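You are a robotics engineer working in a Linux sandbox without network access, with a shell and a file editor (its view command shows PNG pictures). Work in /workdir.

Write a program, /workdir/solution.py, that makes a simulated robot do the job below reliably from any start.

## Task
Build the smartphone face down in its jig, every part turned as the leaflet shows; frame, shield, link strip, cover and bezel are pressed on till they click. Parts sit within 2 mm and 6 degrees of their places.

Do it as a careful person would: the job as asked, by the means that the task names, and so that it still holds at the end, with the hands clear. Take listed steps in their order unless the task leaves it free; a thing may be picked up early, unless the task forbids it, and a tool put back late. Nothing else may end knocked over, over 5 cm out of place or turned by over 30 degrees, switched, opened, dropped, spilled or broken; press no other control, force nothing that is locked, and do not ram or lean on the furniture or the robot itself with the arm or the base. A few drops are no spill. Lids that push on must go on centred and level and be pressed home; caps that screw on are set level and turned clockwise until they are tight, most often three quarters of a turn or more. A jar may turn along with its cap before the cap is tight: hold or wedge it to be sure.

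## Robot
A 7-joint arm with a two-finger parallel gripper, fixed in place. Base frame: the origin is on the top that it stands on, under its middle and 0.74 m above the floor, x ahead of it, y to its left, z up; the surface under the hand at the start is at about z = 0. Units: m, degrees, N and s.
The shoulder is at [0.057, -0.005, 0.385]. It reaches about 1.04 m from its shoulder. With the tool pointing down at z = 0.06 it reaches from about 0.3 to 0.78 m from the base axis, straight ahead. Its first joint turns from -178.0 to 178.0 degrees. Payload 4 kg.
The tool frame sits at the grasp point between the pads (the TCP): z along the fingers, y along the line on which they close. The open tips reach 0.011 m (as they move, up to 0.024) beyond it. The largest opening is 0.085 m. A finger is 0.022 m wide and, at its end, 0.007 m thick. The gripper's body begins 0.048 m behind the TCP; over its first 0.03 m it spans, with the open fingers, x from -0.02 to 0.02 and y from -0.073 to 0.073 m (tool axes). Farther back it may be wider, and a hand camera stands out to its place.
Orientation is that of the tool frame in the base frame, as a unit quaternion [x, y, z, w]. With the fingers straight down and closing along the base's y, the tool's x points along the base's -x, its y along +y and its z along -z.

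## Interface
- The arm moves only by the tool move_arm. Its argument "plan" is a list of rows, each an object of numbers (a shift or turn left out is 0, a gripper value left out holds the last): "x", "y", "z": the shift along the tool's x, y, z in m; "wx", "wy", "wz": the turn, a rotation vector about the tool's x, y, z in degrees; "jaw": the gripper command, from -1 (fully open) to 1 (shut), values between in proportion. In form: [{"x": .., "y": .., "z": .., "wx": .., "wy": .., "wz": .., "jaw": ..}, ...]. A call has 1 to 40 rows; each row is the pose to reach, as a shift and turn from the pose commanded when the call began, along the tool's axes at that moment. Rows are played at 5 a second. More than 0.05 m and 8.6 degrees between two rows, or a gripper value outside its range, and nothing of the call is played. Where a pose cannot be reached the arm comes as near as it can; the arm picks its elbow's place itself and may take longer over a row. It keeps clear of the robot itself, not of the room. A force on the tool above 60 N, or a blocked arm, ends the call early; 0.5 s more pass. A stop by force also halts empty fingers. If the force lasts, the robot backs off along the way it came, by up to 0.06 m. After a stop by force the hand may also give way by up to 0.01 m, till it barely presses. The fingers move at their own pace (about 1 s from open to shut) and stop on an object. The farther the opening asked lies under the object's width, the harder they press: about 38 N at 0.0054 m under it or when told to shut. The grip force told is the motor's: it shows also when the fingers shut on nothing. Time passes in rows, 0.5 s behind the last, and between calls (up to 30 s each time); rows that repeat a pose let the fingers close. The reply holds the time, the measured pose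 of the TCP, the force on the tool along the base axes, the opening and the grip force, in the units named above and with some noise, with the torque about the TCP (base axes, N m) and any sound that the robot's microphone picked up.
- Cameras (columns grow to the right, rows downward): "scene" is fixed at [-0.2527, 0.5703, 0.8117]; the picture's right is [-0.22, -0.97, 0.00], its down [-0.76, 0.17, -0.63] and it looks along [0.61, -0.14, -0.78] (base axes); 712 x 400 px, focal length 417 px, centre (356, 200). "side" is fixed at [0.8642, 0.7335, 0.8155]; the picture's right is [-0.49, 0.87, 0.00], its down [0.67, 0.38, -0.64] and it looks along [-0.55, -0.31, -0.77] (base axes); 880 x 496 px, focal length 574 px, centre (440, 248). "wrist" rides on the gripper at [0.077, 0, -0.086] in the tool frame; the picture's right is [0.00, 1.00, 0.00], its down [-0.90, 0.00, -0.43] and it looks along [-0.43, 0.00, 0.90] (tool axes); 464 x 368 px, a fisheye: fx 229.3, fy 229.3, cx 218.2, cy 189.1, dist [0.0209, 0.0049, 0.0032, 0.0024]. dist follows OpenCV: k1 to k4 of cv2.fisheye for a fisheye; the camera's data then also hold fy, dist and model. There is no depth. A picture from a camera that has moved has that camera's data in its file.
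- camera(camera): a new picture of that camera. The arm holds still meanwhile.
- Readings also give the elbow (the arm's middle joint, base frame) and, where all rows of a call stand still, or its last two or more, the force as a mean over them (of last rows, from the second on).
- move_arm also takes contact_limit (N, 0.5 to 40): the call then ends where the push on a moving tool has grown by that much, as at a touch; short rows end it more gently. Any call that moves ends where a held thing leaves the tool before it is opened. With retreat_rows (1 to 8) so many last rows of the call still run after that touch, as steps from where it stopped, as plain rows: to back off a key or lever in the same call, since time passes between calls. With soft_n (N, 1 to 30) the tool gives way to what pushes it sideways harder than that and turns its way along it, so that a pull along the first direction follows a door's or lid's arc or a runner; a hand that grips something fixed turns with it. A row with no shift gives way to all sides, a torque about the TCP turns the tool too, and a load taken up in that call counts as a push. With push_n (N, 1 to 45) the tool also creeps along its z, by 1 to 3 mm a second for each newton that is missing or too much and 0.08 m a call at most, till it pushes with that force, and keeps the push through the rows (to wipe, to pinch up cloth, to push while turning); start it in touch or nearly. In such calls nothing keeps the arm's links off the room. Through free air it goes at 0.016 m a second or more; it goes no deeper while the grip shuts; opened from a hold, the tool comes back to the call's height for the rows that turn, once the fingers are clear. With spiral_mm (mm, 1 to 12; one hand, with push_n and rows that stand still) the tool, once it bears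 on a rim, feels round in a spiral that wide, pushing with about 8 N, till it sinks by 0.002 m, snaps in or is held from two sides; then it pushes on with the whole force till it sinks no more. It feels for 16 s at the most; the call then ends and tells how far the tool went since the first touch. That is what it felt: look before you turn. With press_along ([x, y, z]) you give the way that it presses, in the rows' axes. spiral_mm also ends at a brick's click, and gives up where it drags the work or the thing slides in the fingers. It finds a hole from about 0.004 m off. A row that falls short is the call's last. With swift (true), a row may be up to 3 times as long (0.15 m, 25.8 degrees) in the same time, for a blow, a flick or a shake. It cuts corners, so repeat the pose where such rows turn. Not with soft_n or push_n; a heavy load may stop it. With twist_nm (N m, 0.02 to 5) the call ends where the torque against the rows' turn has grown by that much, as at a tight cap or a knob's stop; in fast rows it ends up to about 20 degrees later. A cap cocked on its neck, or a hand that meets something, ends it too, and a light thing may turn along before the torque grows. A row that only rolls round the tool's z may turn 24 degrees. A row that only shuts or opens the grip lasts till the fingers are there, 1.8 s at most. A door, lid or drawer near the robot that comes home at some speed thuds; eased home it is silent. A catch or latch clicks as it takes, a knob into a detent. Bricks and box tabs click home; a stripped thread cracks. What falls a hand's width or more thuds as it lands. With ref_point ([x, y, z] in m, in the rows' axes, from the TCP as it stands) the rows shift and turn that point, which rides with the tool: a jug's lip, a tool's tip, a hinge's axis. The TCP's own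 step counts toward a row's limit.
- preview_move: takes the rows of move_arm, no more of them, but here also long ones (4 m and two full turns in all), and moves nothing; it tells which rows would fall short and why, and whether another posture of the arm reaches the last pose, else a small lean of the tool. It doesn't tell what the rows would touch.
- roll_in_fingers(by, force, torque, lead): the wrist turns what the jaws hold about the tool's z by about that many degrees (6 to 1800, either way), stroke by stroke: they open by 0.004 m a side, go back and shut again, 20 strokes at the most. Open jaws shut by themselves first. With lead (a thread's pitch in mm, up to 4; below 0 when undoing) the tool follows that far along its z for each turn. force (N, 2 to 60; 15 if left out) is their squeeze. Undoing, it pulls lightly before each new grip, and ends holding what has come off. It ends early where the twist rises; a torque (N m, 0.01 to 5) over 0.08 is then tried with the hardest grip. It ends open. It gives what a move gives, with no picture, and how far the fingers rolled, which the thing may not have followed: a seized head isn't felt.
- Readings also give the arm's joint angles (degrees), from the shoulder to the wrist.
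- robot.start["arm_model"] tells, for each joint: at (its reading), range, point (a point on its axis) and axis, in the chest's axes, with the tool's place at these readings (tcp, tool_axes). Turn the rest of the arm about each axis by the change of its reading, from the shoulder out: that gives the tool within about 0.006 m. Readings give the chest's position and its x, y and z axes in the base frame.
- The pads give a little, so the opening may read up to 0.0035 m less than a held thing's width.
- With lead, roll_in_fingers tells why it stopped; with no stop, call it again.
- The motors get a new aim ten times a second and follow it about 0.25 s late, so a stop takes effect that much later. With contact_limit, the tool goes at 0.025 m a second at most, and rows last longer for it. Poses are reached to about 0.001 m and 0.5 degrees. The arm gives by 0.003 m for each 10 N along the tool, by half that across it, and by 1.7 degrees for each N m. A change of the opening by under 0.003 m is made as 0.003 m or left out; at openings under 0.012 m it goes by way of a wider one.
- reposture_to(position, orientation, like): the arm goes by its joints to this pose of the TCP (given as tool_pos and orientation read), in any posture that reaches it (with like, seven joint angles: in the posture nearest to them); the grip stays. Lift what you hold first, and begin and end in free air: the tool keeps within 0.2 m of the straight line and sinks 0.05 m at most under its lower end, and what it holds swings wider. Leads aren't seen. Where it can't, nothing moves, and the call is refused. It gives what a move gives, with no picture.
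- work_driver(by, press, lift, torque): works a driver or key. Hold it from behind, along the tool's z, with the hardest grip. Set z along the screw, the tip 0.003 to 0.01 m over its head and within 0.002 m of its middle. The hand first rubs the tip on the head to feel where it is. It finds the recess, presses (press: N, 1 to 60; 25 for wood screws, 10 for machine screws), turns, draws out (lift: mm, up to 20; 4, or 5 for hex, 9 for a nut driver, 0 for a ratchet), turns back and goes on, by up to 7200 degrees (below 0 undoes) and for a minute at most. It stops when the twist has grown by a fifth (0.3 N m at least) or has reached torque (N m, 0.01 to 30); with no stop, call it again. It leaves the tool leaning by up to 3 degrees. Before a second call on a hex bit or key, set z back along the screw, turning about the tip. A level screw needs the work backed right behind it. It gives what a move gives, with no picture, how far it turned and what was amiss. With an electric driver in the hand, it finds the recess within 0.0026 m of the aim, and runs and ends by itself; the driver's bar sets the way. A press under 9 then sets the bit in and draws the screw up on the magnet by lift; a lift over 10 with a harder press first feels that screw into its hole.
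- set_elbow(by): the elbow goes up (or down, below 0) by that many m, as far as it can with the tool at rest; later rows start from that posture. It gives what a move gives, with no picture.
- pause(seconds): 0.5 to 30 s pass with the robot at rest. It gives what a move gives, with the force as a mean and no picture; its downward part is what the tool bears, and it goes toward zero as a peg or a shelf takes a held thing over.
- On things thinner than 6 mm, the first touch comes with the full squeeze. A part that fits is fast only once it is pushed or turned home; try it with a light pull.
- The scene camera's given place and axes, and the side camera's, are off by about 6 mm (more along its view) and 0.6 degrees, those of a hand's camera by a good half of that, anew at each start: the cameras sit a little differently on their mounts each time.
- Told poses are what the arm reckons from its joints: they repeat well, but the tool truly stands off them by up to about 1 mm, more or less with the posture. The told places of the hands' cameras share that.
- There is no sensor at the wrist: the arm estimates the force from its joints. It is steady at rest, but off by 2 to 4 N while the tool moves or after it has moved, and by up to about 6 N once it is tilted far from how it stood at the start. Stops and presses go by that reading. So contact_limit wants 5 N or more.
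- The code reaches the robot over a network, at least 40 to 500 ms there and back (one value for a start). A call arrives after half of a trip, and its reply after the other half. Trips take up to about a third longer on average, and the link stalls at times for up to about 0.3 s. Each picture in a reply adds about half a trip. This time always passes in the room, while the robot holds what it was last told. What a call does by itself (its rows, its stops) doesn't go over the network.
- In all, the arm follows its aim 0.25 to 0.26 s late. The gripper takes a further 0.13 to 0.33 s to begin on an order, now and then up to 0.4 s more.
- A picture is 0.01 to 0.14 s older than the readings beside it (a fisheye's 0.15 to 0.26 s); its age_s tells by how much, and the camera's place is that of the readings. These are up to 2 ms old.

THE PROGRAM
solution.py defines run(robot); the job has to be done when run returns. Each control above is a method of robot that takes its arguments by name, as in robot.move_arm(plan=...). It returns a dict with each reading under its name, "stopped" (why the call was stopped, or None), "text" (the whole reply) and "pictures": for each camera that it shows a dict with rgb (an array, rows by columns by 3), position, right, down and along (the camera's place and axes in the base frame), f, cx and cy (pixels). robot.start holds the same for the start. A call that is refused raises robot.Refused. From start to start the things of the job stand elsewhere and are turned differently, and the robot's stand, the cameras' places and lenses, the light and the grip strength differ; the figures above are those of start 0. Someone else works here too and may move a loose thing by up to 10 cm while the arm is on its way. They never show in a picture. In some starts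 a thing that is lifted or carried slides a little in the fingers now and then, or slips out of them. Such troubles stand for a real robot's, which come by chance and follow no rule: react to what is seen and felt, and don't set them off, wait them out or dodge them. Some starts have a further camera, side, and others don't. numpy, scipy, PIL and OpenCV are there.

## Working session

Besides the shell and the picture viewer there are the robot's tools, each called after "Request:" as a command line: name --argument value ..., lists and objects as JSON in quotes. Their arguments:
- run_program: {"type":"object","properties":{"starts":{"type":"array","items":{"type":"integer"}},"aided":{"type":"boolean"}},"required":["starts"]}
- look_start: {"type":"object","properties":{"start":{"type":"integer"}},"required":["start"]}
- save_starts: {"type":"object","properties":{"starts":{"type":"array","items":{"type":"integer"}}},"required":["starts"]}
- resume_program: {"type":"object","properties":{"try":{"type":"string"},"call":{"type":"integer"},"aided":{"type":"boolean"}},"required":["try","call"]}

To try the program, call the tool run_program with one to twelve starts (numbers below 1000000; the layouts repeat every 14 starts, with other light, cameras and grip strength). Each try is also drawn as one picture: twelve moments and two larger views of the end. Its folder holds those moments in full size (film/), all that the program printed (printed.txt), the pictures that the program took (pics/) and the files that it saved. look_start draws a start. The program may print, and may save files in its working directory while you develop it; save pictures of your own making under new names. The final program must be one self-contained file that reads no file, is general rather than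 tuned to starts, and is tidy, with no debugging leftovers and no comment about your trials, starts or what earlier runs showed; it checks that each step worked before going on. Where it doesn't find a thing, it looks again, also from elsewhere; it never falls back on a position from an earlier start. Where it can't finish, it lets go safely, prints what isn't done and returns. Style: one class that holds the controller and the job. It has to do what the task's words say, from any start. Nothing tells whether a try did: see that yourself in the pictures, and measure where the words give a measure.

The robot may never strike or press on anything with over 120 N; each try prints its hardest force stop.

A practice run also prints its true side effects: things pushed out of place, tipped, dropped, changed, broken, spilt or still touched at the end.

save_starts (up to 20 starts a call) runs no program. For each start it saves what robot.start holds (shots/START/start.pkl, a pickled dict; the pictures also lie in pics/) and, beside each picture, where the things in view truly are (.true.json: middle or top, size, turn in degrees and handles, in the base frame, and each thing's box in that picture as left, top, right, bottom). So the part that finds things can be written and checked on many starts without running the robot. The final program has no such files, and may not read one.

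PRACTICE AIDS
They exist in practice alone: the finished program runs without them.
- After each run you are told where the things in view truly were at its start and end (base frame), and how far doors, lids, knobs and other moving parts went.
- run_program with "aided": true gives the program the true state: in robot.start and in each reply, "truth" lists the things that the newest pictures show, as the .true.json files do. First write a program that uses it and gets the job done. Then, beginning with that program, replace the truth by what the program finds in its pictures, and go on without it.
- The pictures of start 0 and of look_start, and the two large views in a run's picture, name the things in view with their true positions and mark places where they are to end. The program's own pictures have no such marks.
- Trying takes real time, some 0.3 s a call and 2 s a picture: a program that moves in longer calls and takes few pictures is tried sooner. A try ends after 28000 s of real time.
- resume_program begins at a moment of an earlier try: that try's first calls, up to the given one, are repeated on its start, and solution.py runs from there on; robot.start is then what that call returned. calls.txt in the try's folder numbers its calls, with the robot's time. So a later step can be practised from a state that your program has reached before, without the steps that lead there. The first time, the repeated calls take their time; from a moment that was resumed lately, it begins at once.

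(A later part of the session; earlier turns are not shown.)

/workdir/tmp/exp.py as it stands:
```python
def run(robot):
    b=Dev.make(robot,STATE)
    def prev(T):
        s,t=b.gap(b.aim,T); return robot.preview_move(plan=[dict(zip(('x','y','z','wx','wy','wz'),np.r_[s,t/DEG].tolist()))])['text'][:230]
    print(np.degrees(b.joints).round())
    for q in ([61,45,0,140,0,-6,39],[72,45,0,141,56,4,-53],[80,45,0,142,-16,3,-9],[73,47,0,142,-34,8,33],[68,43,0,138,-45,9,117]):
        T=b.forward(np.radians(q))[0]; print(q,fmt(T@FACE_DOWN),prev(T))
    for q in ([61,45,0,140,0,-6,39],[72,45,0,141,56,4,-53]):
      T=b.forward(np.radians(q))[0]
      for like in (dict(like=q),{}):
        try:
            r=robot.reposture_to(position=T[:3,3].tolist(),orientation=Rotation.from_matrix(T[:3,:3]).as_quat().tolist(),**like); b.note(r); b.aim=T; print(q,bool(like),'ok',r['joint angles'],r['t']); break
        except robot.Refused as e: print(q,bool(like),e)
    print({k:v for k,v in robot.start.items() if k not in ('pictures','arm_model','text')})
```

View /workdir/tmp/a.png

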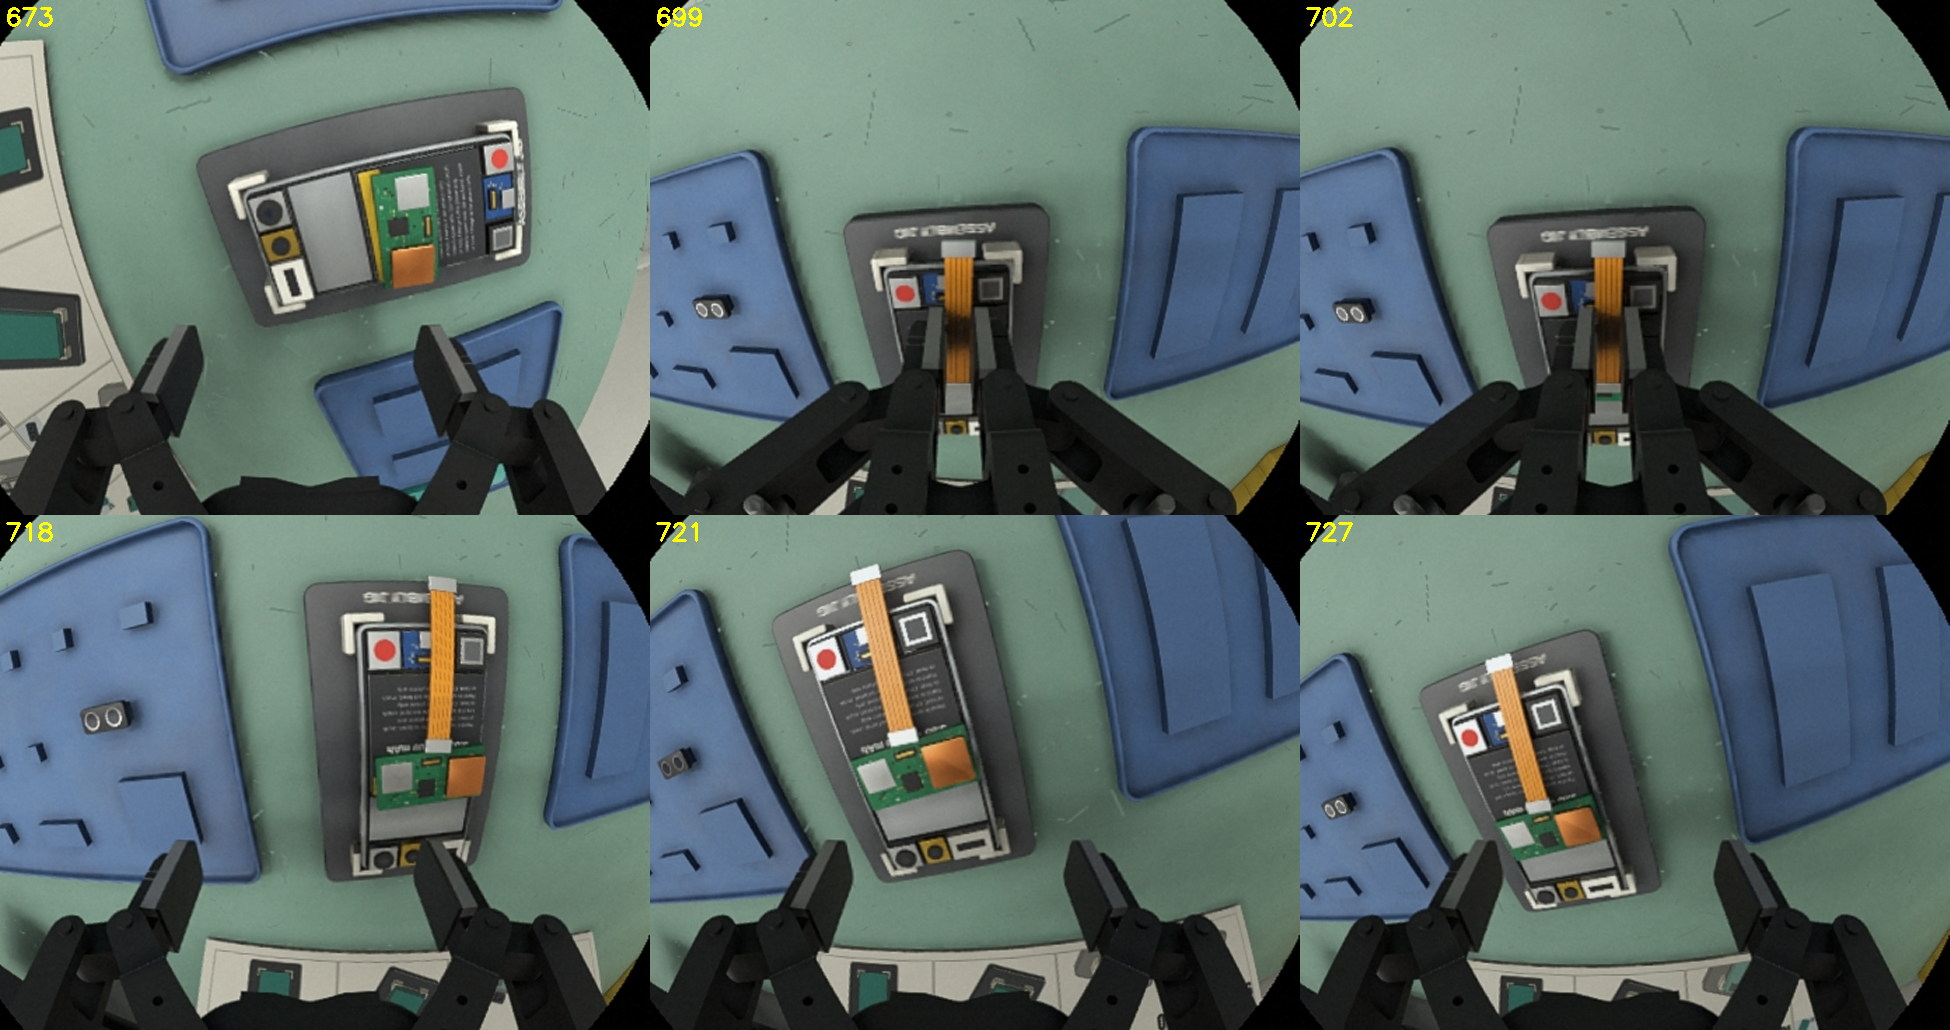

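```bash
cd /workdir; ls; wc -l src/*; cat mk.py; cat dev.py; cat e_job.py
```

```text
ba.py
bench.py
body.py
cal0.npy
cal0.py
cal1.npy
cal1.py
crop.py
dev.py
e_g.py
e_g1.py
e_g2.py
e_g3.py
e_gold.py
e_id.py
e_job.py
e_r.py
e_survey.py
e_true.py
e_x1.py
e_x2.py
e_x3.py
e_x4.py
e_x5.py
ed.py
gs.py
lg.sh
lib0.py
lib1.py
ls.sh
lt.sh
meas.py
mk.py
mkck.py
mkvar.py
ms.py
off.py
off2.py
p1.py
p35.py
p36.py
p37.py
p38.py
p39.py
p40.py
p41.py
p42.py
p43.py
p44.py
p45.py
p46.py
p47.py
p48.py
p49.py
p50.py
p51.py
p52.py
p53.py
p54.py
p55.py
pics
runs
sh.py
shots
solution.py
src
start0
t1.py
t10.py
t11.py
t12.py
t13.py
t14.py
t15.py
t16.py
t17.py
t18.py
t19.py
t2.py
t20.py
t21.py
t22.py
t23.py
t24.py
t25.py
t26.py
t27.py
t28.py
t29.py
t3.py
t30.py
t31.py
t32.py
t33.py
t4.py
t5.py
t6.py
t7.py
t8.py
t9.py
tmp
truth.py
viz.py
   113 src/00_head.py
    42 src/10_init.py
   347 src/20_vision.py
   229 src/30_arm.py
   457 src/40_find.py
   191 src/50_plan.py
   403 src/60_job.py
     4 src/90_run.py
  1786 total
"""mk.py [exp.py [checkpoint.pkl]] : builds solution.py"""
import sys,glob,base64,zlib
s=''.join(open(f).read() for f in sorted(glob.glob('src/*.py')))
if len(sys.argv)>1:
    state=repr(base64.b64encode(zlib.compress(open(sys.argv[2],'rb').read())).decode()) if len(sys.argv)>2 else 'None'
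    s+=open('dev.py').read()+f'\nSTATE={state}\n'+open(sys.argv[1]).read()
else:
    s=''.join(l for l in s.splitlines(True) if not l.strip().startswith('self.log('))
open('solution.py','w').write(s)
compile(s,'solution.py','exec')

import pickle, time, base64, zlib, traceback
def fmt(T): return f"{np.round(T[:3,3]*1e3,2).tolist()} {Rotation.from_matrix(T[:3,:3]).as_euler('ZYX',degrees=True).round(1).tolist()}"
BUDGET = 1900
class Dev(PhoneBuilder):
    calls = 0
    npic = 0
    def log(self, *a):
        with open('log.txt', 'a') as f: print(f"[{self.calls} t{self.reply['t']}]", *a, *([f'cpu {time.process_time():.0f}'] if a[0] == '=====' else []), file=f)
    def command(self, control, **k):
        if self.calls > BUDGET: raise SystemError('budget')
        try: super().command(control, **k)
        except Trouble as e:
            if not isinstance(e, OutOfReach): self.calls += 1; self.log('  SLIP', control, self.reply['stopped'], fmt(self.tool @ FACE_DOWN), self.width, self.reply['gripper_force']); raise
            self.log('  refused', e, k.get('position'), np.round(k.get('like', 0))); raise
        self.calls += 1
        r = self.reply
        extra = [l for l in r['text'].split('\n') if l.split(':')[0] not in KNOWN]
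        with open('trace.txt', 'a') as f:
            print(self.calls, r['t'], control, len(k.get('plan', ())), {a: b for a, b in k.items() if a not in ('plan', 'position', 'orientation', 'like')}, fmt(self.tool @ FACE_DOWN), 'w', r['width'], r['gripper_force'], 'F', self.force.tolist(), 'q', r['joint angles'], r['stopped'], extra, file=f)
        if r['stopped'] or extra: self.log('  !', control, r['stopped'], extra)
    def view_of(self, picture, hand=None):
        v = super().view_of(picture, hand); self.calls += 1; self.npic += 1
        v['id'] = self.calls
        pickle.dump(dict(picture=picture, tool=self.tool, width=self.width, hand=hand is not None, mount=self.mount, poses=dict(self.poses), held=self.held, grip=self.grip, fitted=set(self.fitted), att=self.att(), seats=dict(self.seats)), open(f'v{self.calls:04d}.pkl', 'wb'))
        return v
    def fit(self, name, pose, views, spread, *a, **k):
        T, s = super().fit(name, pose, views, spread, *a, **k)
        if 0: self.log('  fit', name, [v['id'] for v in views], spread, fmt(T), round(s, 2), ('mount ' + fmt(self.mount)) if k.get('calibrate') else '')
        return T, s
    def reaches(self, tool):
        r = super().reaches(tool)
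        if next(self.postures(tool), None) is not None and np.linalg.norm(tool[:2, 3]) <= .42: self.calls += 1
        return r
    def install(self, name):
        self.command('pause', seconds=.5); self.checkpoint(name)
        return super().install(name)
    def prepare(self):
        self.quiet = 1; super().prepare(); self.quiet = 0
    def let_go(self):
        import sys
        self.log('TROUBLE', sys.exc_info()[1]); super().let_go()
    def att(self): return {n: k for n in self.models for k, a in enumerate(self.attitudes[n]) if a is self.models[n] and k}
    def checkpoint(self, tag):
        st = {k: v for k, v in self.__dict__.items() if k not in ('robot', 'models', 'reply', 'attitudes') and not callable(v)}
        st['atts'] = self.att()
        pickle.dump(st, open(f'ck_{self.calls:04d}_{tag}.pkl'.replace(' ', '_'), 'wb'))
    @classmethod
    def make(cls, robot, state):
        if state is None: return cls(robot)
        self = cls.__new__(cls); self.robot = robot
        self.attitudes = {name: self.build_attitudes(name) for name in MODELS}; self.models = {name: a[0] for name, a in self.attitudes.items()}; self.astray = set(); self.shoved = []
        self.__dict__.update(pickle.loads(zlib.decompress(base64.b64decode(state))))
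        for n, k in getattr(self, 'atts', {}).items(): self.models[n] = self.attitudes[n][k]
        if 'tool_pos' in robot.start: self.note(robot.start)
        if not hasattr(self, 'aim'): self.aim = self.tool
        return self
KNOWN = {'stops so far','t','tool_pos','orientation','force','mean force','moment','width','gripper_force','joint angles','elbow',"joints allow a turn about the tool's z of",'chest position','chest axes'}
def tr(b,*keys):
    r=b.robot.camera(camera='wrist'); b.calls+=1
    T=r.get('truth') or []
    if isinstance(T,dict): T=T.get('things',T)
    for t in T:
        if any(k in t['name'] for k in keys): b.log('   TRUE',{k:v for k,v in t.items() if k not in('box','size')})
def run(robot):
    b=Dev.make(robot,STATE)
    try:
        if STATE is not None:
            global STEPS
            i=next(i for i,s in enumerate(STEPS) if s[0] not in b.fitted and b.seats[s[0]]==s[1:]); STEPS=STEPS[i:]; b.prepare=lambda:None
        b.build()
    except Exception: print(traceback.format_exc()[-700:])
```

```bash
cd /workdir; cat src/00_head.py src/10_init.py src/20_vision.py
```

```text
"""Builds the smartphone in its jig, in the order and the turn that the leaflet shows."""
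import contextlib
import functools
import itertools

import cv2
import numpy as np
from scipy.spatial.transform import Rotation

MM = 1e-3
DEG = np.pi / 180

# Typical look of each surface, and how far its hue may stray.
COLOURS = {
    'table': ((130, 157, 138), .06), 'tray': ((86, 108, 148), .11), 'dark': ((60, 61, 61), .09),
    'grey': ((175, 177, 178), .06), 'white': ((225, 222, 212), .06), 'red': ((190, 75, 63), .2),
    'orange': ((215, 145, 85), .15), 'yellow': ((222, 192, 62), .18), 'gold': ((215, 185, 85), .2),
    'copper': ((200, 120, 65), .19), 'teal': ((68, 142, 128), .13), 'green': ((60, 108, 74), .14),
    'blue': ((50, 80, 128), .15), 'slate': ((85, 85, 85), .07), 'navy': ((32, 35, 46), .1),
    'lens': ((60, 61, 61), .11),
}
# The surfaces that a plain face of some colour may be mistaken for.
LOOKALIKES = {'copper': ('orange', 'red'), 'gold': ('yellow',), 'dark': ('dark', 'slate'), 'grey': ('grey',)}

# The stands that are moulded into the small tray, by the part that each is made for: (x, y, width, length) in mm.
STANDS = {
    'battery': (-95, 48, 43, 46), 'main board': (-5, 62, 43, 21), 'shield': (68, 62, 15, 16),
    'bezel': (-80, -14, 25, 12), 'loudspeaker': (-10, 0, 12, 12), 'charging board': (44, 0, 16, 12),
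    'link strip': (108, -28, 8, 60), 'earpiece': (-108, -62, 17, 12), 'gold camera': (-58, -62, 10, 12),
    'silver camera': (-10, -62, 12, 12), 'motor': (40, -62, 10, 12),
}

# Each thing is a stack of plates: (x, y, width, length, bottom, top, colour), in mm from the middle of
# its underside, with y toward the top end of the phone. A length of 0 makes the plate a disc.
MODELS = {
    'jig': [(0, 0, 100, 166, 0, 13.3, 'slate'), (0, 0, 48, 112, 13.3, 20, 'red')]
    + [(a * 32.4, b * 57, 3.6, 20, 13.3, 26, 'white') for a in (-1, 1) for b in (-1, 1)]
    + [(a * 24.2, b * 65.3, 13, 3.4, 13.3, 26, 'white') for a in (-1, 1) for b in (-1, 1)],
    'display': [(0, 0, 60, 126, 0, 3, 'dark'), (0, 0, 55.3, 121.3, 3, 3, 'grey'), (0, 2.8, 46.5, 54.8, 3, 3, 'orange'),
                (0, -46.9, 22.2, 20.3, 3, 3, 'orange'), (0, -45, 9, 7.2, 3, 3, 'dark'), (0, 54.2, 5.8, 0, 3, 3, 'dark')],
    'frame': [(0, 0, 60, 126, 0, 2.5, 'grey')]
    + [(a * 17.7, -14.35, 8.8, 46.2, 2.5, 2.5, 'yellow') for a in (-1, 1)]
    + [(a * 27.55, 0, 1.6, 123.4, 2.5, 5, 'dark') for a in (-1, 1)]
    + [(0, y, 53.5, 1.6, 2.5, 5, 'dark') for y in (-60.9, -43.3, 14.6, 43.7, 60.9)]
    + [(x, y, 1.6, 16, 2.5, 5, 'dark') for x, y in ((-10.35, -52.1), (12.4, -52.1), (-4.45, 52.3), (10.6, 52.3))],
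    'motor': [(0, 0, 12.7, 14.8, 0, 5.8, 'grey'), (0, 0, 8.8, 0, 5.8, 5.8, 'red')],
    'charging board': [(0, 0, 20.1, 14.8, 0, 3, 'blue'), (-1.1, -4, 8.7, 6.8, 3, 4.7, 'grey'),
                       (0, 4.2, 10.1, 4, 3, 4.5, 'dark'), (0, 4.2, 8, 1.4, 4.5, 4.5, 'gold')],
    'loudspeaker': [(0, 0, 14.8, 14.8, 0, 5.7, 'dark'), (0, 0, 10.7, 11.3, 5.7, 5.7, 'grey'),
                    (0, 0, 7.6, 8.3, 5.7, 5.7, 'dark')],
    'silver camera': [(0, 0, 14.7, 14.6, 0, 5.2, 'grey'), (0, 0, 10.8, 0, 5.2, 7, 'dark')],
    'gold camera': [(0, 0, 12.6, 14.6, 0, 4.6, 'gold'), (0, 0, 8.1, 0, 4.6, 6.4, 'lens')],
    'earpiece': [(0, 0, 20.8, 14.7, 0, 5.6, 'white'), (0, 0, 14.4, 4.6, 5.6, 5.6, 'dark')],
    'main board': [(0, 0, 52.3, 26.2, 0, 3.5, 'green'), (-15.6, 0, 15.6, 16.6, 3.5, 5.6, 'dark'),
                   (3, 4.5, 8, 9.2, 3.5, 4.2, 'dark'), (17, -3, 13.8, 13.8, 3.5, 4.4, 'grey'),
                   (1, -8.5, 10.1, 4, 3.5, 4.5, 'dark'), (1, -8.5, 8, 1.4, 4.5, 4.5, 'gold')],
    'battery': [(0, 0, 52.1, 54.7, 0, 5, 'dark'), (0, 23, 51.8, 8.7, 5, 5, 'yellow')],
    'shield': [(0, 0, 18.5, 19.5, 0, 2.8, 'copper')],
    'link strip': [(0, 0, 10, 62.6, 0, 1.5, 'orange')] + [(0, b * 34.1, 11.8, 5.8, 0, 2.4, 'grey') for b in (-1, 1)],
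    'cover': [(0, 0, 60, 126, 0, 9, 'teal'), (10.6, 52.3, 27, 11, 9, 11, 'dark')],
    'bezel': [(0, 0, 30.1, 14.1, 0, 4.2, 'dark')] + [(a * 7.5, 0, 8, 0, 4.2, 4.2, 'navy') for a in (-1, 1)],
    'small tray': [(0, 0, 300, 210, 0, 4, 'tray')] + [(*stand, 4, 11, 'tray') for stand in STANDS.values()]
    + [(a * 147.5, 0, 5, 210, 0, 11, 'tray') for a in (-1, 1)] + [(0, b * 102.5, 300, 5, 0, 11, 'tray') for b in (-1, 1)],
    'large tray': [(0, 0, 300, 190, 0, 4, 'tray'), (0, 0, 50, 116, 4, 11, 'tray'), (92, 0, 50, 116, 4, 11, 'tray')]
    + [(a * 147.5, 0, 5, 190, 0, 11, 'tray') for a in (-1, 1)] + [(0, b * 92.5, 300, 5, 0, 11, 'tray') for b in (-1, 1)],
}

# The steps: each part, what it is set on, and where on that (mm). All parts are turned as the jig is.
# The link strip only clicks with free room beneath it, so the main board waits on the battery till it has.
STEPS = (
    ('display', 'jig', (0, 0, 20)),
    ('frame', 'display', (0, 0, 3)),
    ('motor', 'frame', (20, -52.1, 2.5)),
    ('charging board', 'frame', (1, -52.1, 2.5)),
    ('loudspeaker', 'frame', (-18.95, -52.1, 2.5)),
    ('silver camera', 'frame', (19.05, 52.3, 2.5)),
    ('gold camera', 'frame', (3.05, 52.3, 2.5)),
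    ('earpiece', 'frame', (-16, 52.3, 2.5)),
    ('battery', 'frame', (0, -14.3, 2.5)),
    ('main board', 'battery', (0, 12, 5)),
    ('shield', 'main board', (-15.6, 0, 4.7)),
    ('link strip', 'main board', (1, -42.8, 4.8)),
    ('main board', 'frame', (0, 29.15, 2.5)),
    ('cover', 'frame', (0, 0, 2.5)),
    ('bezel', 'cover', (10.6, 52.3, 9.4)),
)
TRAYS = ('small tray', 'large tray')
PARTS = tuple(dict.fromkeys(step[0] for step in STEPS))
# In how many turns a thing looks the same.
SYMMETRY = {'loudspeaker': 4, 'silver camera': 4, 'motor': 2, 'gold camera': 2, 'earpiece': 2, 'shield': 2,
            'link strip': 2, 'bezel': 2, 'small tray': 2, 'large tray': 2}
# How high a part's sides are, where that is more than its lowest plate (mm).
FLANKS = {'charging board': 4.6, 'link strip': 1.5}
CLICKING = ('frame', 'shield', 'link strip', 'cover', 'bezel')
# The ways in which a small part may come to lie, as turns from upright: on its face, or on one of its edges.
TUMBLES = ((0, 180, 0), (90, 0, 0), (-90, 0, 0), (0, 90, 0), (0, -90, 0))

FACE_DOWN = np.diag([-1.0, 1.0, -1.0, 1.0])
CAMERA = np.array([.077, 0, -.086])
PAD = np.array([0, 0, .02])
CRUISE = .048  # the height that clears all things on the bench
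PLAY = .008  # how much wider than a part the fingers open to take it
RELEASE = .004  # and to let go of it
SQUEEZE = .0035  # how much narrower they are told to be while they hold it
PUSH_OPENING = .03  # the opening at which one finger of a leaning hand stands out enough to push
BLUNT = .0023  # the end of a finger that has no pad
PITCH_BITE = (0, 10, 20, 60), (0, .8, .6, -1.1)  # what a pitch of the hand (degrees) adds to a shallow grip's worth (mm)
HOVER = .0015  # how far above its seat a part rests before it clicks
SMALL = .035  # the length up to which a part can turn over as it falls
AWKWARD = 6  # the cost from which a grip is worth preparing for
LEAFLET = np.array([.21, .1485, .002])
CORNERS = np.array(list(itertools.product((-1, 1), repeat=3)))
EDGES = np.array([point for point in itertools.product(range(-3, 4), repeat=3) if sorted(map(abs, point))[1] == 3]) / 3


class Trouble(Exception):
    """A step went wrong in a way that a new attempt may mend."""


class OutOfReach(Trouble):
    """The arm cannot get to a pose."""


class Stuck(Exception):
    """The job cannot go on."""


class PhoneBuilder:
    """The controller of the arm and the job that it does."""

    def __init__(self, robot):
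        self.robot = robot
        self.attitudes = {name: self.build_attitudes(name) for name in MODELS}
        self.models = {name: attitudes[0] for name, attitudes in self.attitudes.items()}
        self.poses = {}
        self.seats = {name: (base, place) for name, base, place in reversed(STEPS)}
        self.fitted, self.astray = set(), set()
        self.failed_holds = {name: [] for name in PARTS}
        self.shoved, self.overview = [], []
        self.table = 0.0
        self.snaps = 0
        self.cameras = [name for name in robot.start['pictures'] if name != 'wrist']
        self.held = self.held_width = self.grip = self.leaflet = None
        self.mount = np.eye(4)
        self.balance = np.ones(3, np.float32)
        chain, chest = robot.start['arm_model'], np.array(robot.start['chest position'])
        axes = np.array(chain['axis'])
        self.chain = list(zip(np.array(chain['point']) + chest, axes / np.linalg.norm(axes, axis=1)[:, None],
                              np.radians(chain['at'])))
        self.limits = np.radians(chain['range'])
        self.chain_end = self.pose(chain['tcp'] + chest, Rotation.from_matrix(np.transpose(chain['tool_axes'])).as_rotvec())
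        self.shoulder = np.append(self.chain[0][0][:2], chest[2])
        self.note(robot.start)
        self.aim = self.tool

    # ------------------------------------------------------------------ geometry

    @staticmethod
    def pose(position=(0, 0, 0), turn=(0, 0, 0)):
        """A 4 x 4 pose from a position and a rotation vector."""
        matrix = np.eye(4)
        matrix[:3, :3] = cv2.Rodrigues(np.array(turn, float))[0]
        matrix[:3, 3] = position
        return matrix

    @staticmethod
    def apply(pose, points):
        return points @ pose[:3, :3].T + pose[:3, 3]

    @staticmethod
    def turn_of(pose):
        return Rotation.from_matrix(pose[:3, :3]).as_rotvec()

    @staticmethod
    def yaw_of(pose):
        return np.arctan2(pose[1, 0] - pose[0, 1], pose[0, 0] + pose[1, 1])

    @staticmethod
    def tilt_of(pose):
        return np.arccos(min(1, abs(pose[2, 2])))

    def level(self, pose):
        return self.pose(pose[:3, 3], (0, 0, self.yaw_of(pose)))

    def shifted(self, pose, shift):
        return self.pose(shift) @ pose

    def gap(self, first, second):
        """The shift and the turn that lead from the first pose to the second, along the axes of the first."""
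        between = np.linalg.inv(first) @ second
        return between[:3, 3], self.turn_of(between)

    # ------------------------------------------------------------------ models

    def build_attitudes(self, name):
        """A model of a thing for each way in which it can lie, upright first. Its 'frame' is the thing's own axes."""
        upright = dict(self.build_model(MODELS[name]), frame=np.eye(4), flank=FLANKS.get(name, MODELS[name][0][5]) * MM)
        attitudes = [upright]
        solids = [plate for plate in MODELS[name] if plate[5] > plate[4]]
        for turn in TUMBLES if upright['size'].max() < SMALL else ():
            frame = self.pose(turn=np.radians(turn)).round()
            middles = self.apply(frame, upright['middles'])
            halves = abs(self.apply(frame, np.array([(plate[2], plate[3] or plate[2], plate[5] - plate[4]) for plate in solids]))) * MM / 2
            frame[:3, 3] = -np.append(middles[0, :2], (middles - halves)[:, 2].min())
            plates = [(x, y, 2 * a, 2 * b, z - c, z + c, plate[6])
                      for (x, y, z), (a, b, c), plate in zip((middles + frame[:3, 3]) / MM, halves / MM, solids)]
            attitudes.append(dict(self.build_model(plates), frame=frame, flank=plates[0][5] * MM))
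        return attitudes

    def build_model(self, plates):
        """Turns a stack of plates into boxes, and into sample points on the edges that show from above."""
        shape = np.array([plate[:6] for plate in plates], float) * MM
        disc = shape[:, 3] == 0
        shape[disc, 3] = shape[disc, 2]
        half = shape[:, 2:4] / 2
        solid = shape[:, 5] > shape[:, 4]
        model = dict(shape=shape, disc=disc, colours=[plate[6] for plate in plates],
                     size=np.append(2 * (abs(shape[:, :2]) + half).max(0), shape[:, 5].max()),
                     middles=np.c_[shape[:, :2], shape[:, 4:6].mean(1)][solid],
                     halves=np.c_[half * np.where(disc, .8, 1)[:, None], (shape[:, 5] - shape[:, 4]) / 2][solid])
        spacing = np.clip(model['size'][:2].mean() / 40, .7 * MM, 4 * MM)
        points, normals, owners = [], [], []
        for index, middle in enumerate(shape[:, :2]):
            if disc[index]:
                angles = np.linspace(0, 2 * np.pi, int(2 * np.pi * half[index, 0] / spacing) + 4, endpoint=False)
                outward = np.c_[np.cos(angles), np.sin(angles)]
                rim = outward * half[index]
            else:
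                rim, outward = [], []
                for normal in np.array([(1, 0), (-1, 0), (0, 1), (0, -1)]):
                    side = abs(normal[::-1]) * half[index]
                    run = .88 * side.sum() - .5 * MM
                    for share in np.linspace(-1, 1, int(2 * run / spacing) + 1) if run > spacing / 2 else ():
                        rim.append(normal * half[index] + abs(normal[::-1]) * run * share)
                        outward.append(normal)
            points += list(middle + np.array(rim))
            normals += list(outward)
            owners += [index] * len(rim)
        points, normals, owners = np.array(points), np.array(normals, float), np.array(owners)
        inner = self.top_plate(model, points - .25 * MM * normals)
        outer = self.top_plate(model, points + .25 * MM * normals)
        names = np.array(model['colours'] + [''])
        keep = (inner == owners) & (names[inner] != names[outer]) & ((outer < 0) | (shape[outer, 5] <= shape[inner, 5]))
        inner, outer = inner[keep], outer[keep]
        rgb = np.array([COLOURS[name][0] for name in model['colours']], float)
        step = (rgb[outer] - rgb[inner]) * (outer >= 0)[:, None]
        model.update(points=np.c_[points[keep], shape[inner, 5]], normals=np.c_[normals[keep], np.zeros(keep.sum())],
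                     feet=np.where(outer < 0, shape[inner, 4], shape[outer, 5]), inner=names[inner], outline=outer < 0,
                     step=step / np.maximum(np.linalg.norm(step, axis=1), 1)[:, None])
        return model

    @staticmethod
    def top_plate(model, points):
        """For each point of the plan view, the index of the plate that shows there, or -1."""
        order = np.argsort(model['shape'][:, 5], kind='stable')[::-1]
        x, y, width, length = model['shape'][order, :4].T
        across, along = ((points[..., :1] - x) * 2 / width) ** 2, ((points[..., 1:] - y) * 2 / length) ** 2
        inside = np.where(model['disc'][order], across + along, np.maximum(across, along)) <= 1
        return np.where(inside.any(-1), order[inside.argmax(-1)], -1)

    def boxes_of(self, name, pose):
        return pose, self.models[name]['middles'], self.models[name]['halves']

    @staticmethod
    def tip_reach(width):
        """How far the finger tips stand beyond the grasp point at an opening."""
        return np.sqrt((57.5 * MM) ** 2 - (width / 2 - 5.5 * MM) ** 2) - 33.2 * MM

    def hand_boxes(self, tool, width):
        """The fingers, their links and the gripper's body."""
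        tip, inner = self.tip_reach(width), width / 2
        near, far = min(inner, .012), inner + .043
        middles = [(0, 0, -.113), (0, 0, -.063)]
        halves = [(.038, .04, .035), (.02, .04, .015)]
        for side in (-1, 1):
            middles += [(0, side * (inner + .0035), tip - .019), (0, side * (inner + .011), tip - .036),
                        (0, side * (near + far) / 2, tip - .068)]
            halves += [(.011, .0035, .019), (.012, .011, .014), (.02, (far - near) / 2, .024)]
        return tool, np.array(middles), np.array(halves)

    def hidden(self, points, eye, bodies, margin=0.0):
        """Which of the points lie behind one of the bodies (pose, box middles, box half sizes), seen from the eye."""
        result = np.zeros(len(points), bool)
        for pose, middles, halves in bodies if len(points) else ():
            back = np.linalg.inv(pose)
            start = self.apply(back, points)
            ray = self.apply(back, eye) - start
            ray[abs(ray) < 1e-9] = 1e-9
            grown = halves + (margin, margin, 0)
            low = (middles - grown - start[:, None]) / ray[:, None]
            high = (middles + grown - start[:, None]) / ray[:, None]
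            enter, leave = np.minimum(low, high).max(2), np.maximum(low, high).min(2)
            result |= (leave > np.maximum(enter, 0) + .002).any(1)
        return result

    # ------------------------------------------------------------------ pictures

    def view_of(self, picture, hand=None):
        view = dict(picture, image=picture['rgb'] * (self.balance if hand else np.float32(1)), hand=hand, mounted=np.eye(4))
        view['mounted'][:3] = np.c_[picture['right'], picture['down'], picture['along'], picture['position']]
        return view

    def eye_of(self, view):
        return view['mounted'] @ self.mount if view['hand'] else view['mounted']

    def project(self, view, points):
        """The pixels of points in the base frame, and whether they are in the picture."""
        eye = self.eye_of(view)
        local = (points - eye[:3, 3]) @ eye[:3, :3]
        radius = np.hypot(local[..., 0], local[..., 1]) + 1e-12
        angle = np.arctan2(radius, local[..., 2])
        if view.get('model') == 'fisheye':
            scale = angle * np.polyval(np.append(view['dist'][::-1], 1), angle ** 2) / radius
        else:
            scale = 1 / np.maximum(local[..., 2], 1e-3)
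        pixels = local[..., :2] * scale[..., None] * (view['f'], view.get('fy', view['f'])) + (view['cx'], view['cy'])
        rows, columns = view['image'].shape[:2]
        inside = (pixels > 3).all(-1) & (pixels < (columns - 4, rows - 4)).all(-1) & (angle < 57 * DEG)
        return pixels, inside

    @staticmethod
    def sample(view, pixels):
        flat = pixels.reshape(len(pixels), -1, 2).astype(np.float32)
        values = cv2.remap(view['image'], flat, None, cv2.INTER_CUBIC, borderMode=cv2.BORDER_REPLICATE)
        return values.reshape(pixels.shape[:-1] + (3,))

    @staticmethod
    def hue_of(rgb):
        red, green, blue = np.moveaxis(np.asarray(rgb, np.float32), -1, 0)
        mean = (red + green + blue) / 3 + 12
        return np.stack([(red - green) / mean, ((red + green) / 2 - blue) / mean], -1) * .7

    def likeness(self, rgb, colour, lenience=1.0):
        """How well pixels match a colour, from 0 to 1. Bright metal and glass lose their hue in a highlight."""
        typical, spread = COLOURS[colour]
        match = 1 / (1 + (((self.hue_of(rgb) - self.hue_of(typical)) / (spread * lenience)) ** 2).sum(-1) ** 2 / 2)
        light = rgb.mean(-1)
        if colour == 'dark':
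            return match * np.clip((135 - light) / 55, 0, 1)
        if colour == 'navy':
            return np.maximum(match * np.clip((135 - light) / 55, 0, 1), self.likeness(rgb, 'grey') * np.clip((light - 85) / 30, 0, 1))
        if colour in ('lens', 'slate'):
            return match * np.clip((185 - light) / 50, 0, 1)
        if colour in ('grey', 'white'):
            return match * np.clip((light - 60) / 55, 0, 1)
        if colour in ('gold', 'copper', 'orange', 'yellow'):
            match = match * np.clip((light - 40) / 35, 0, 1)
        if colour in ('gold', 'copper'):
            return np.maximum(match, np.clip((light - 190) / 40, 0, 1) * np.clip((rgb[..., 0] - rgb[..., 2]) / 30, 0, 1))
        return match

    # ------------------------------------------------------------------ fitting a model to pictures

    def match_edges(self, name, pose, view, reach, bodies):
        """Looks for each visible edge point of a model within reach pixels of where the pose puts it.

        Returns the points, how the edge's pixel offset grows as they move, the offsets found and their weights.
        """
        model, eye = self.models[name], self.eye_of(view)[:3, 3]
        normals = model['normals'] @ pose[:3, :3].T
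        tops = self.apply(pose, model['points'])
        feet = self.apply(pose, np.c_[model['points'][:, :2], model['feet']])
        facing = ((eye - tops) * normals).sum(1) > 0
        black = np.isin(model['inner'], ('dark', 'lens', 'slate', 'tray'))
        points = np.where((facing & black)[:, None], feet, tops)
        pixels, inside = self.project(view, points)
        slope = np.stack([self.project(view, points + axis)[0] - pixels for axis in np.eye(3) * 1e-5], -1) / 1e-5
        along = np.einsum('nij,nj->ni', slope, np.cross(pose[:3, 2], normals))
        along /= np.linalg.norm(along, axis=1)[:, None]
        across = along[:, ::-1] * (-1, 1)
        gradient = np.einsum('ni,nij->nj', across, slope)
        flank = abs((gradient * (tops - feet)).sum(1)) * (facing & ~black)
        trust = np.where(flank > 3.5, .25, np.exp(-(flank / .8) ** 2))
        seen = inside & (trust > .1) & ~self.hidden(points + normals * .1 * MM, eye, [self.boxes_of(name, pose)])
        seen[seen] = ~self.hidden(points[seen], eye, bodies, .6 * MM)
        if view['hand']:
            seen[seen] = ~self.hidden(points[seen], eye, [view['hand']], -.6 * MM if name == self.held else 2 * MM)
        if not seen.any():
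            return np.zeros((0, 3)), np.zeros((0, 3)), np.zeros(0), np.zeros(0), np.zeros(0)
        offsets = np.arange(-reach - 2, reach + 2.01, .25)
        lines = pixels[seen, None] + across[seen, None] * offsets[:, None]
        profile = sum(self.sample(view, lines + along[seen, None] * side) for side in (-1, 0, 1)) / 3
        change = profile[:, 12:-4] - profile[:, 4:-12]
        strength = np.where(model['outline'][seen, None], np.linalg.norm(change, axis=2),
                            np.einsum('nsc,nc->ns', change, model['step'][seen]))
        belongs = np.zeros(strength.shape)
        for colour in set(model['inner'][seen]):
            rows = model['inner'][seen] == colour
            within, beyond = self.likeness(profile[rows, 2:-14], colour), self.likeness(profile[rows, 14:-2], colour)
            belongs[rows] = .25 + .75 * np.clip(within * (1.4 - beyond), 0, 1)
        offsets = offsets[8:-8]
        peak = np.zeros(strength.shape, bool)
        peak[:, 1:-1] = (strength[:, 1:-1] >= strength[:, :-2]) & (strength[:, 1:-1] > strength[:, 2:])
        merit = peak * np.sqrt(np.maximum(strength, 0)) * belongs * np.exp(-.5 * (offsets / reach) ** 2)
        rows, best = np.arange(len(merit)), np.clip(merit.argmax(1), 1, len(offsets) - 2)
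        before, at, after = (strength[rows, best + k] for k in (-1, 0, 1))
        found = offsets[best] + .125 * np.clip((after - before) / np.maximum(2 * at - before - after, 1e-6), -1, 1)
        clear = peak[rows, best] * np.clip((at - 6) / 22, 0, 1) * np.sqrt(belongs[rows, best])
        return points[seen], gradient[seen], found, clear * trust[seen], trust[seen]

    def fit(self, name, pose, views, spread, reaches=(6, 4, 3, 2, 2), bodies=(), calibrate=False):
        """Moves a pose till the model's edges lie on those in the views; with calibrate, the hand camera too.

        spread tells how far it may be off: along its x, y and z in mm, then about them in degrees.
        Returns the pose and the share of the visible edges that agree with it.
        """
        prior = 1 / (np.array(spread) * np.repeat((MM, DEG), 3)) ** 2
        if calibrate:
            prior = np.r_[prior, [(5 * MM) ** -2] * 3, [(.5 * DEG) ** -2] * 3]
        centre = self.pose((0, 0, self.models[name]['points'][:, 2].mean()))
        first = now = pose @ centre
        share = 0.0
        for reach in reaches:
            terms = []
            for view in views:
                points, gradient, *rest = self.match_edges(name, now @ np.linalg.inv(centre), view, reach, bodies)
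                moves = [np.c_[gradient @ frame[:3, :3], np.cross(points - frame[:3, 3], gradient) @ frame[:3, :3]]
                         for frame in (now, self.eye_of(view))]
                terms.append((np.c_[moves[0], -moves[1]][:, :len(prior)], *rest))
            jacobian, found, weight, trust = map(np.concatenate, zip(*terms))
            if trust.sum() < 12:
                return pose, 0.0
            strayed = np.concatenate(self.gap(first, now) + self.gap(np.eye(4), self.mount))[:len(prior)]
            step = np.zeros(len(prior))
            for scale in np.array([.5, .35, .25, .25]) * reach:
                weighted = jacobian.T * (weight / (1 + ((found - jacobian @ step) / scale) ** 2))
                step = np.linalg.solve(weighted @ jacobian + np.diag(prior), weighted @ found - prior * strayed)
            now = now @ self.pose(step[:3], step[3:6])
            if calibrate:
                self.mount = self.mount @ self.pose(step[6:9], step[9:])
            share = (weight * (abs(found - jacobian @ step) < .8)).sum() / trust.sum()
        return now @ np.linalg.inv(centre), share

    def colour_score(self, name, pose, views, bodies=(), extent=.92):
        """How well the colours on a thing's top, or on a middle share of it, agree with the views, from 0 to 1."""
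        model = self.models[name]
        grid = np.stack(np.meshgrid(*[np.linspace(-.5, .5, 31) * extent * side for side in model['size'][:2]]), -1).reshape(-1, 2)
        plates = self.top_plate(model, grid)
        points = self.apply(pose, np.c_[grid, model['shape'][plates, 5] + .1 * MM])[plates >= 0]
        colours = np.array(model['colours'])[plates[plates >= 0]]
        matches, in_sight = {colour: [] for colour in set(colours)}, 0
        for view in views:
            eye = self.eye_of(view)[:3, 3]
            pixels, seen = self.project(view, points)
            seen &= ~self.hidden(points, eye, [view['hand']] if view['hand'] else [])
            in_sight += seen.sum()
            seen &= ~self.hidden(points, eye, bodies)
            rgb = self.sample(view, pixels[None])[0]
            for colour in matches:
                matches[colour] += list(self.likeness(rgb[seen & (colours == colour)], colour, 1.3 if colour == 'dark' else 1.1))
        means = [(np.mean(values), len(values)) for values in matches.values() if values]
        if not means:
            return 0.0
        means, counts = np.array(means).T
        return float(np.exp(np.average(np.log(means + .02), weights=np.sqrt(counts))) * min(1, 2 * counts.sum() / in_sight))

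    def plan_view(self, view, centre, radius, height, cell):
        """The picture as seen straight from above on a level plane, and where it shows that plane."""
        steps = np.arange(-radius, radius, cell)
        points = np.stack(np.broadcast_arrays(centre[0] + steps[None], centre[1] + steps[:, None], height), -1)
        pixels, seen = self.project(view, points)
        if view['hand']:
            coarse = points[::4, ::4]
            blocked = self.hidden(coarse.reshape(-1, 3), self.eye_of(view)[:3, 3], [view['hand']], 2 * MM)
            seen &= ~np.kron(blocked.reshape(coarse.shape[:2]), np.ones((4, 4), bool))[:len(steps), :len(steps)]
        return self.sample(view, pixels), seen, points

    def candidates(self, name, view, centre, radius, height, count=3):
        """The likeliest level poses of a thing with its top near a height, by its pattern of colours: (score, pose)."""
        model = self.models[name]
        size = model['size']
        cell = max(.9 * MM, size[:2].mean() / 45)
        span = np.hypot(*size[:2]) / 2 + 4 * cell
        rgb, seen, points = self.plan_view(view, centre, radius + span, height, cell)
        colours = sorted(set(model['colours']))
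        maps = {colour: np.where(seen, self.likeness(rgb, colour), .25).astype(np.float32) for colour in colours}
        reach = int(span / cell)
        grid = np.stack(np.meshgrid(*[np.arange(-reach, reach + 1) * cell] * 2), -1)
        best = yaws = 0
        for yaw in np.arange(0, 360, 8 if size[:2].max() > .04 else 15) * DEG:
            local = grid @ self.pose(turn=(0, 0, yaw))[:2, :2]
            plates = self.top_plate(model, local)
            beyond = (abs(local) - size[:2] / 2).max(-1)
            ring = (beyond > cell) & (beyond < 4 * cell)
            total = weights = 0
            for colour in colours:
                own = np.append(np.array(model['colours']) == colour, False)[plates]
                other = (ring | (plates >= 0)) & ~own
                if own.any():
                    kernel = (own / own.sum() - .7 * other / other.sum()).astype(np.float32)
                    weight = own.sum() ** .25
                    total = total + weight * np.log(np.maximum(cv2.matchTemplate(maps[colour], kernel, cv2.TM_CCORR), 0) + .05)
                    weights += weight
            score = np.exp(total / weights)
            yaws, best = np.where(score > best, yaw, yaws), np.maximum(score, best)
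        found = []
        for _ in range(count):
            row, column = np.unravel_index(best.argmax(), best.shape)
            place = points[row + reach, column + reach] - (0, 0, model['points'][:, 2].mean())
            found.append((float(best[row, column]), self.pose(place, (0, 0, yaws[row, column]))))
            cv2.circle(best, (int(column), int(row)), int(size[:2].min() / cell * .6) + 1, 0, -1)
        return found
```

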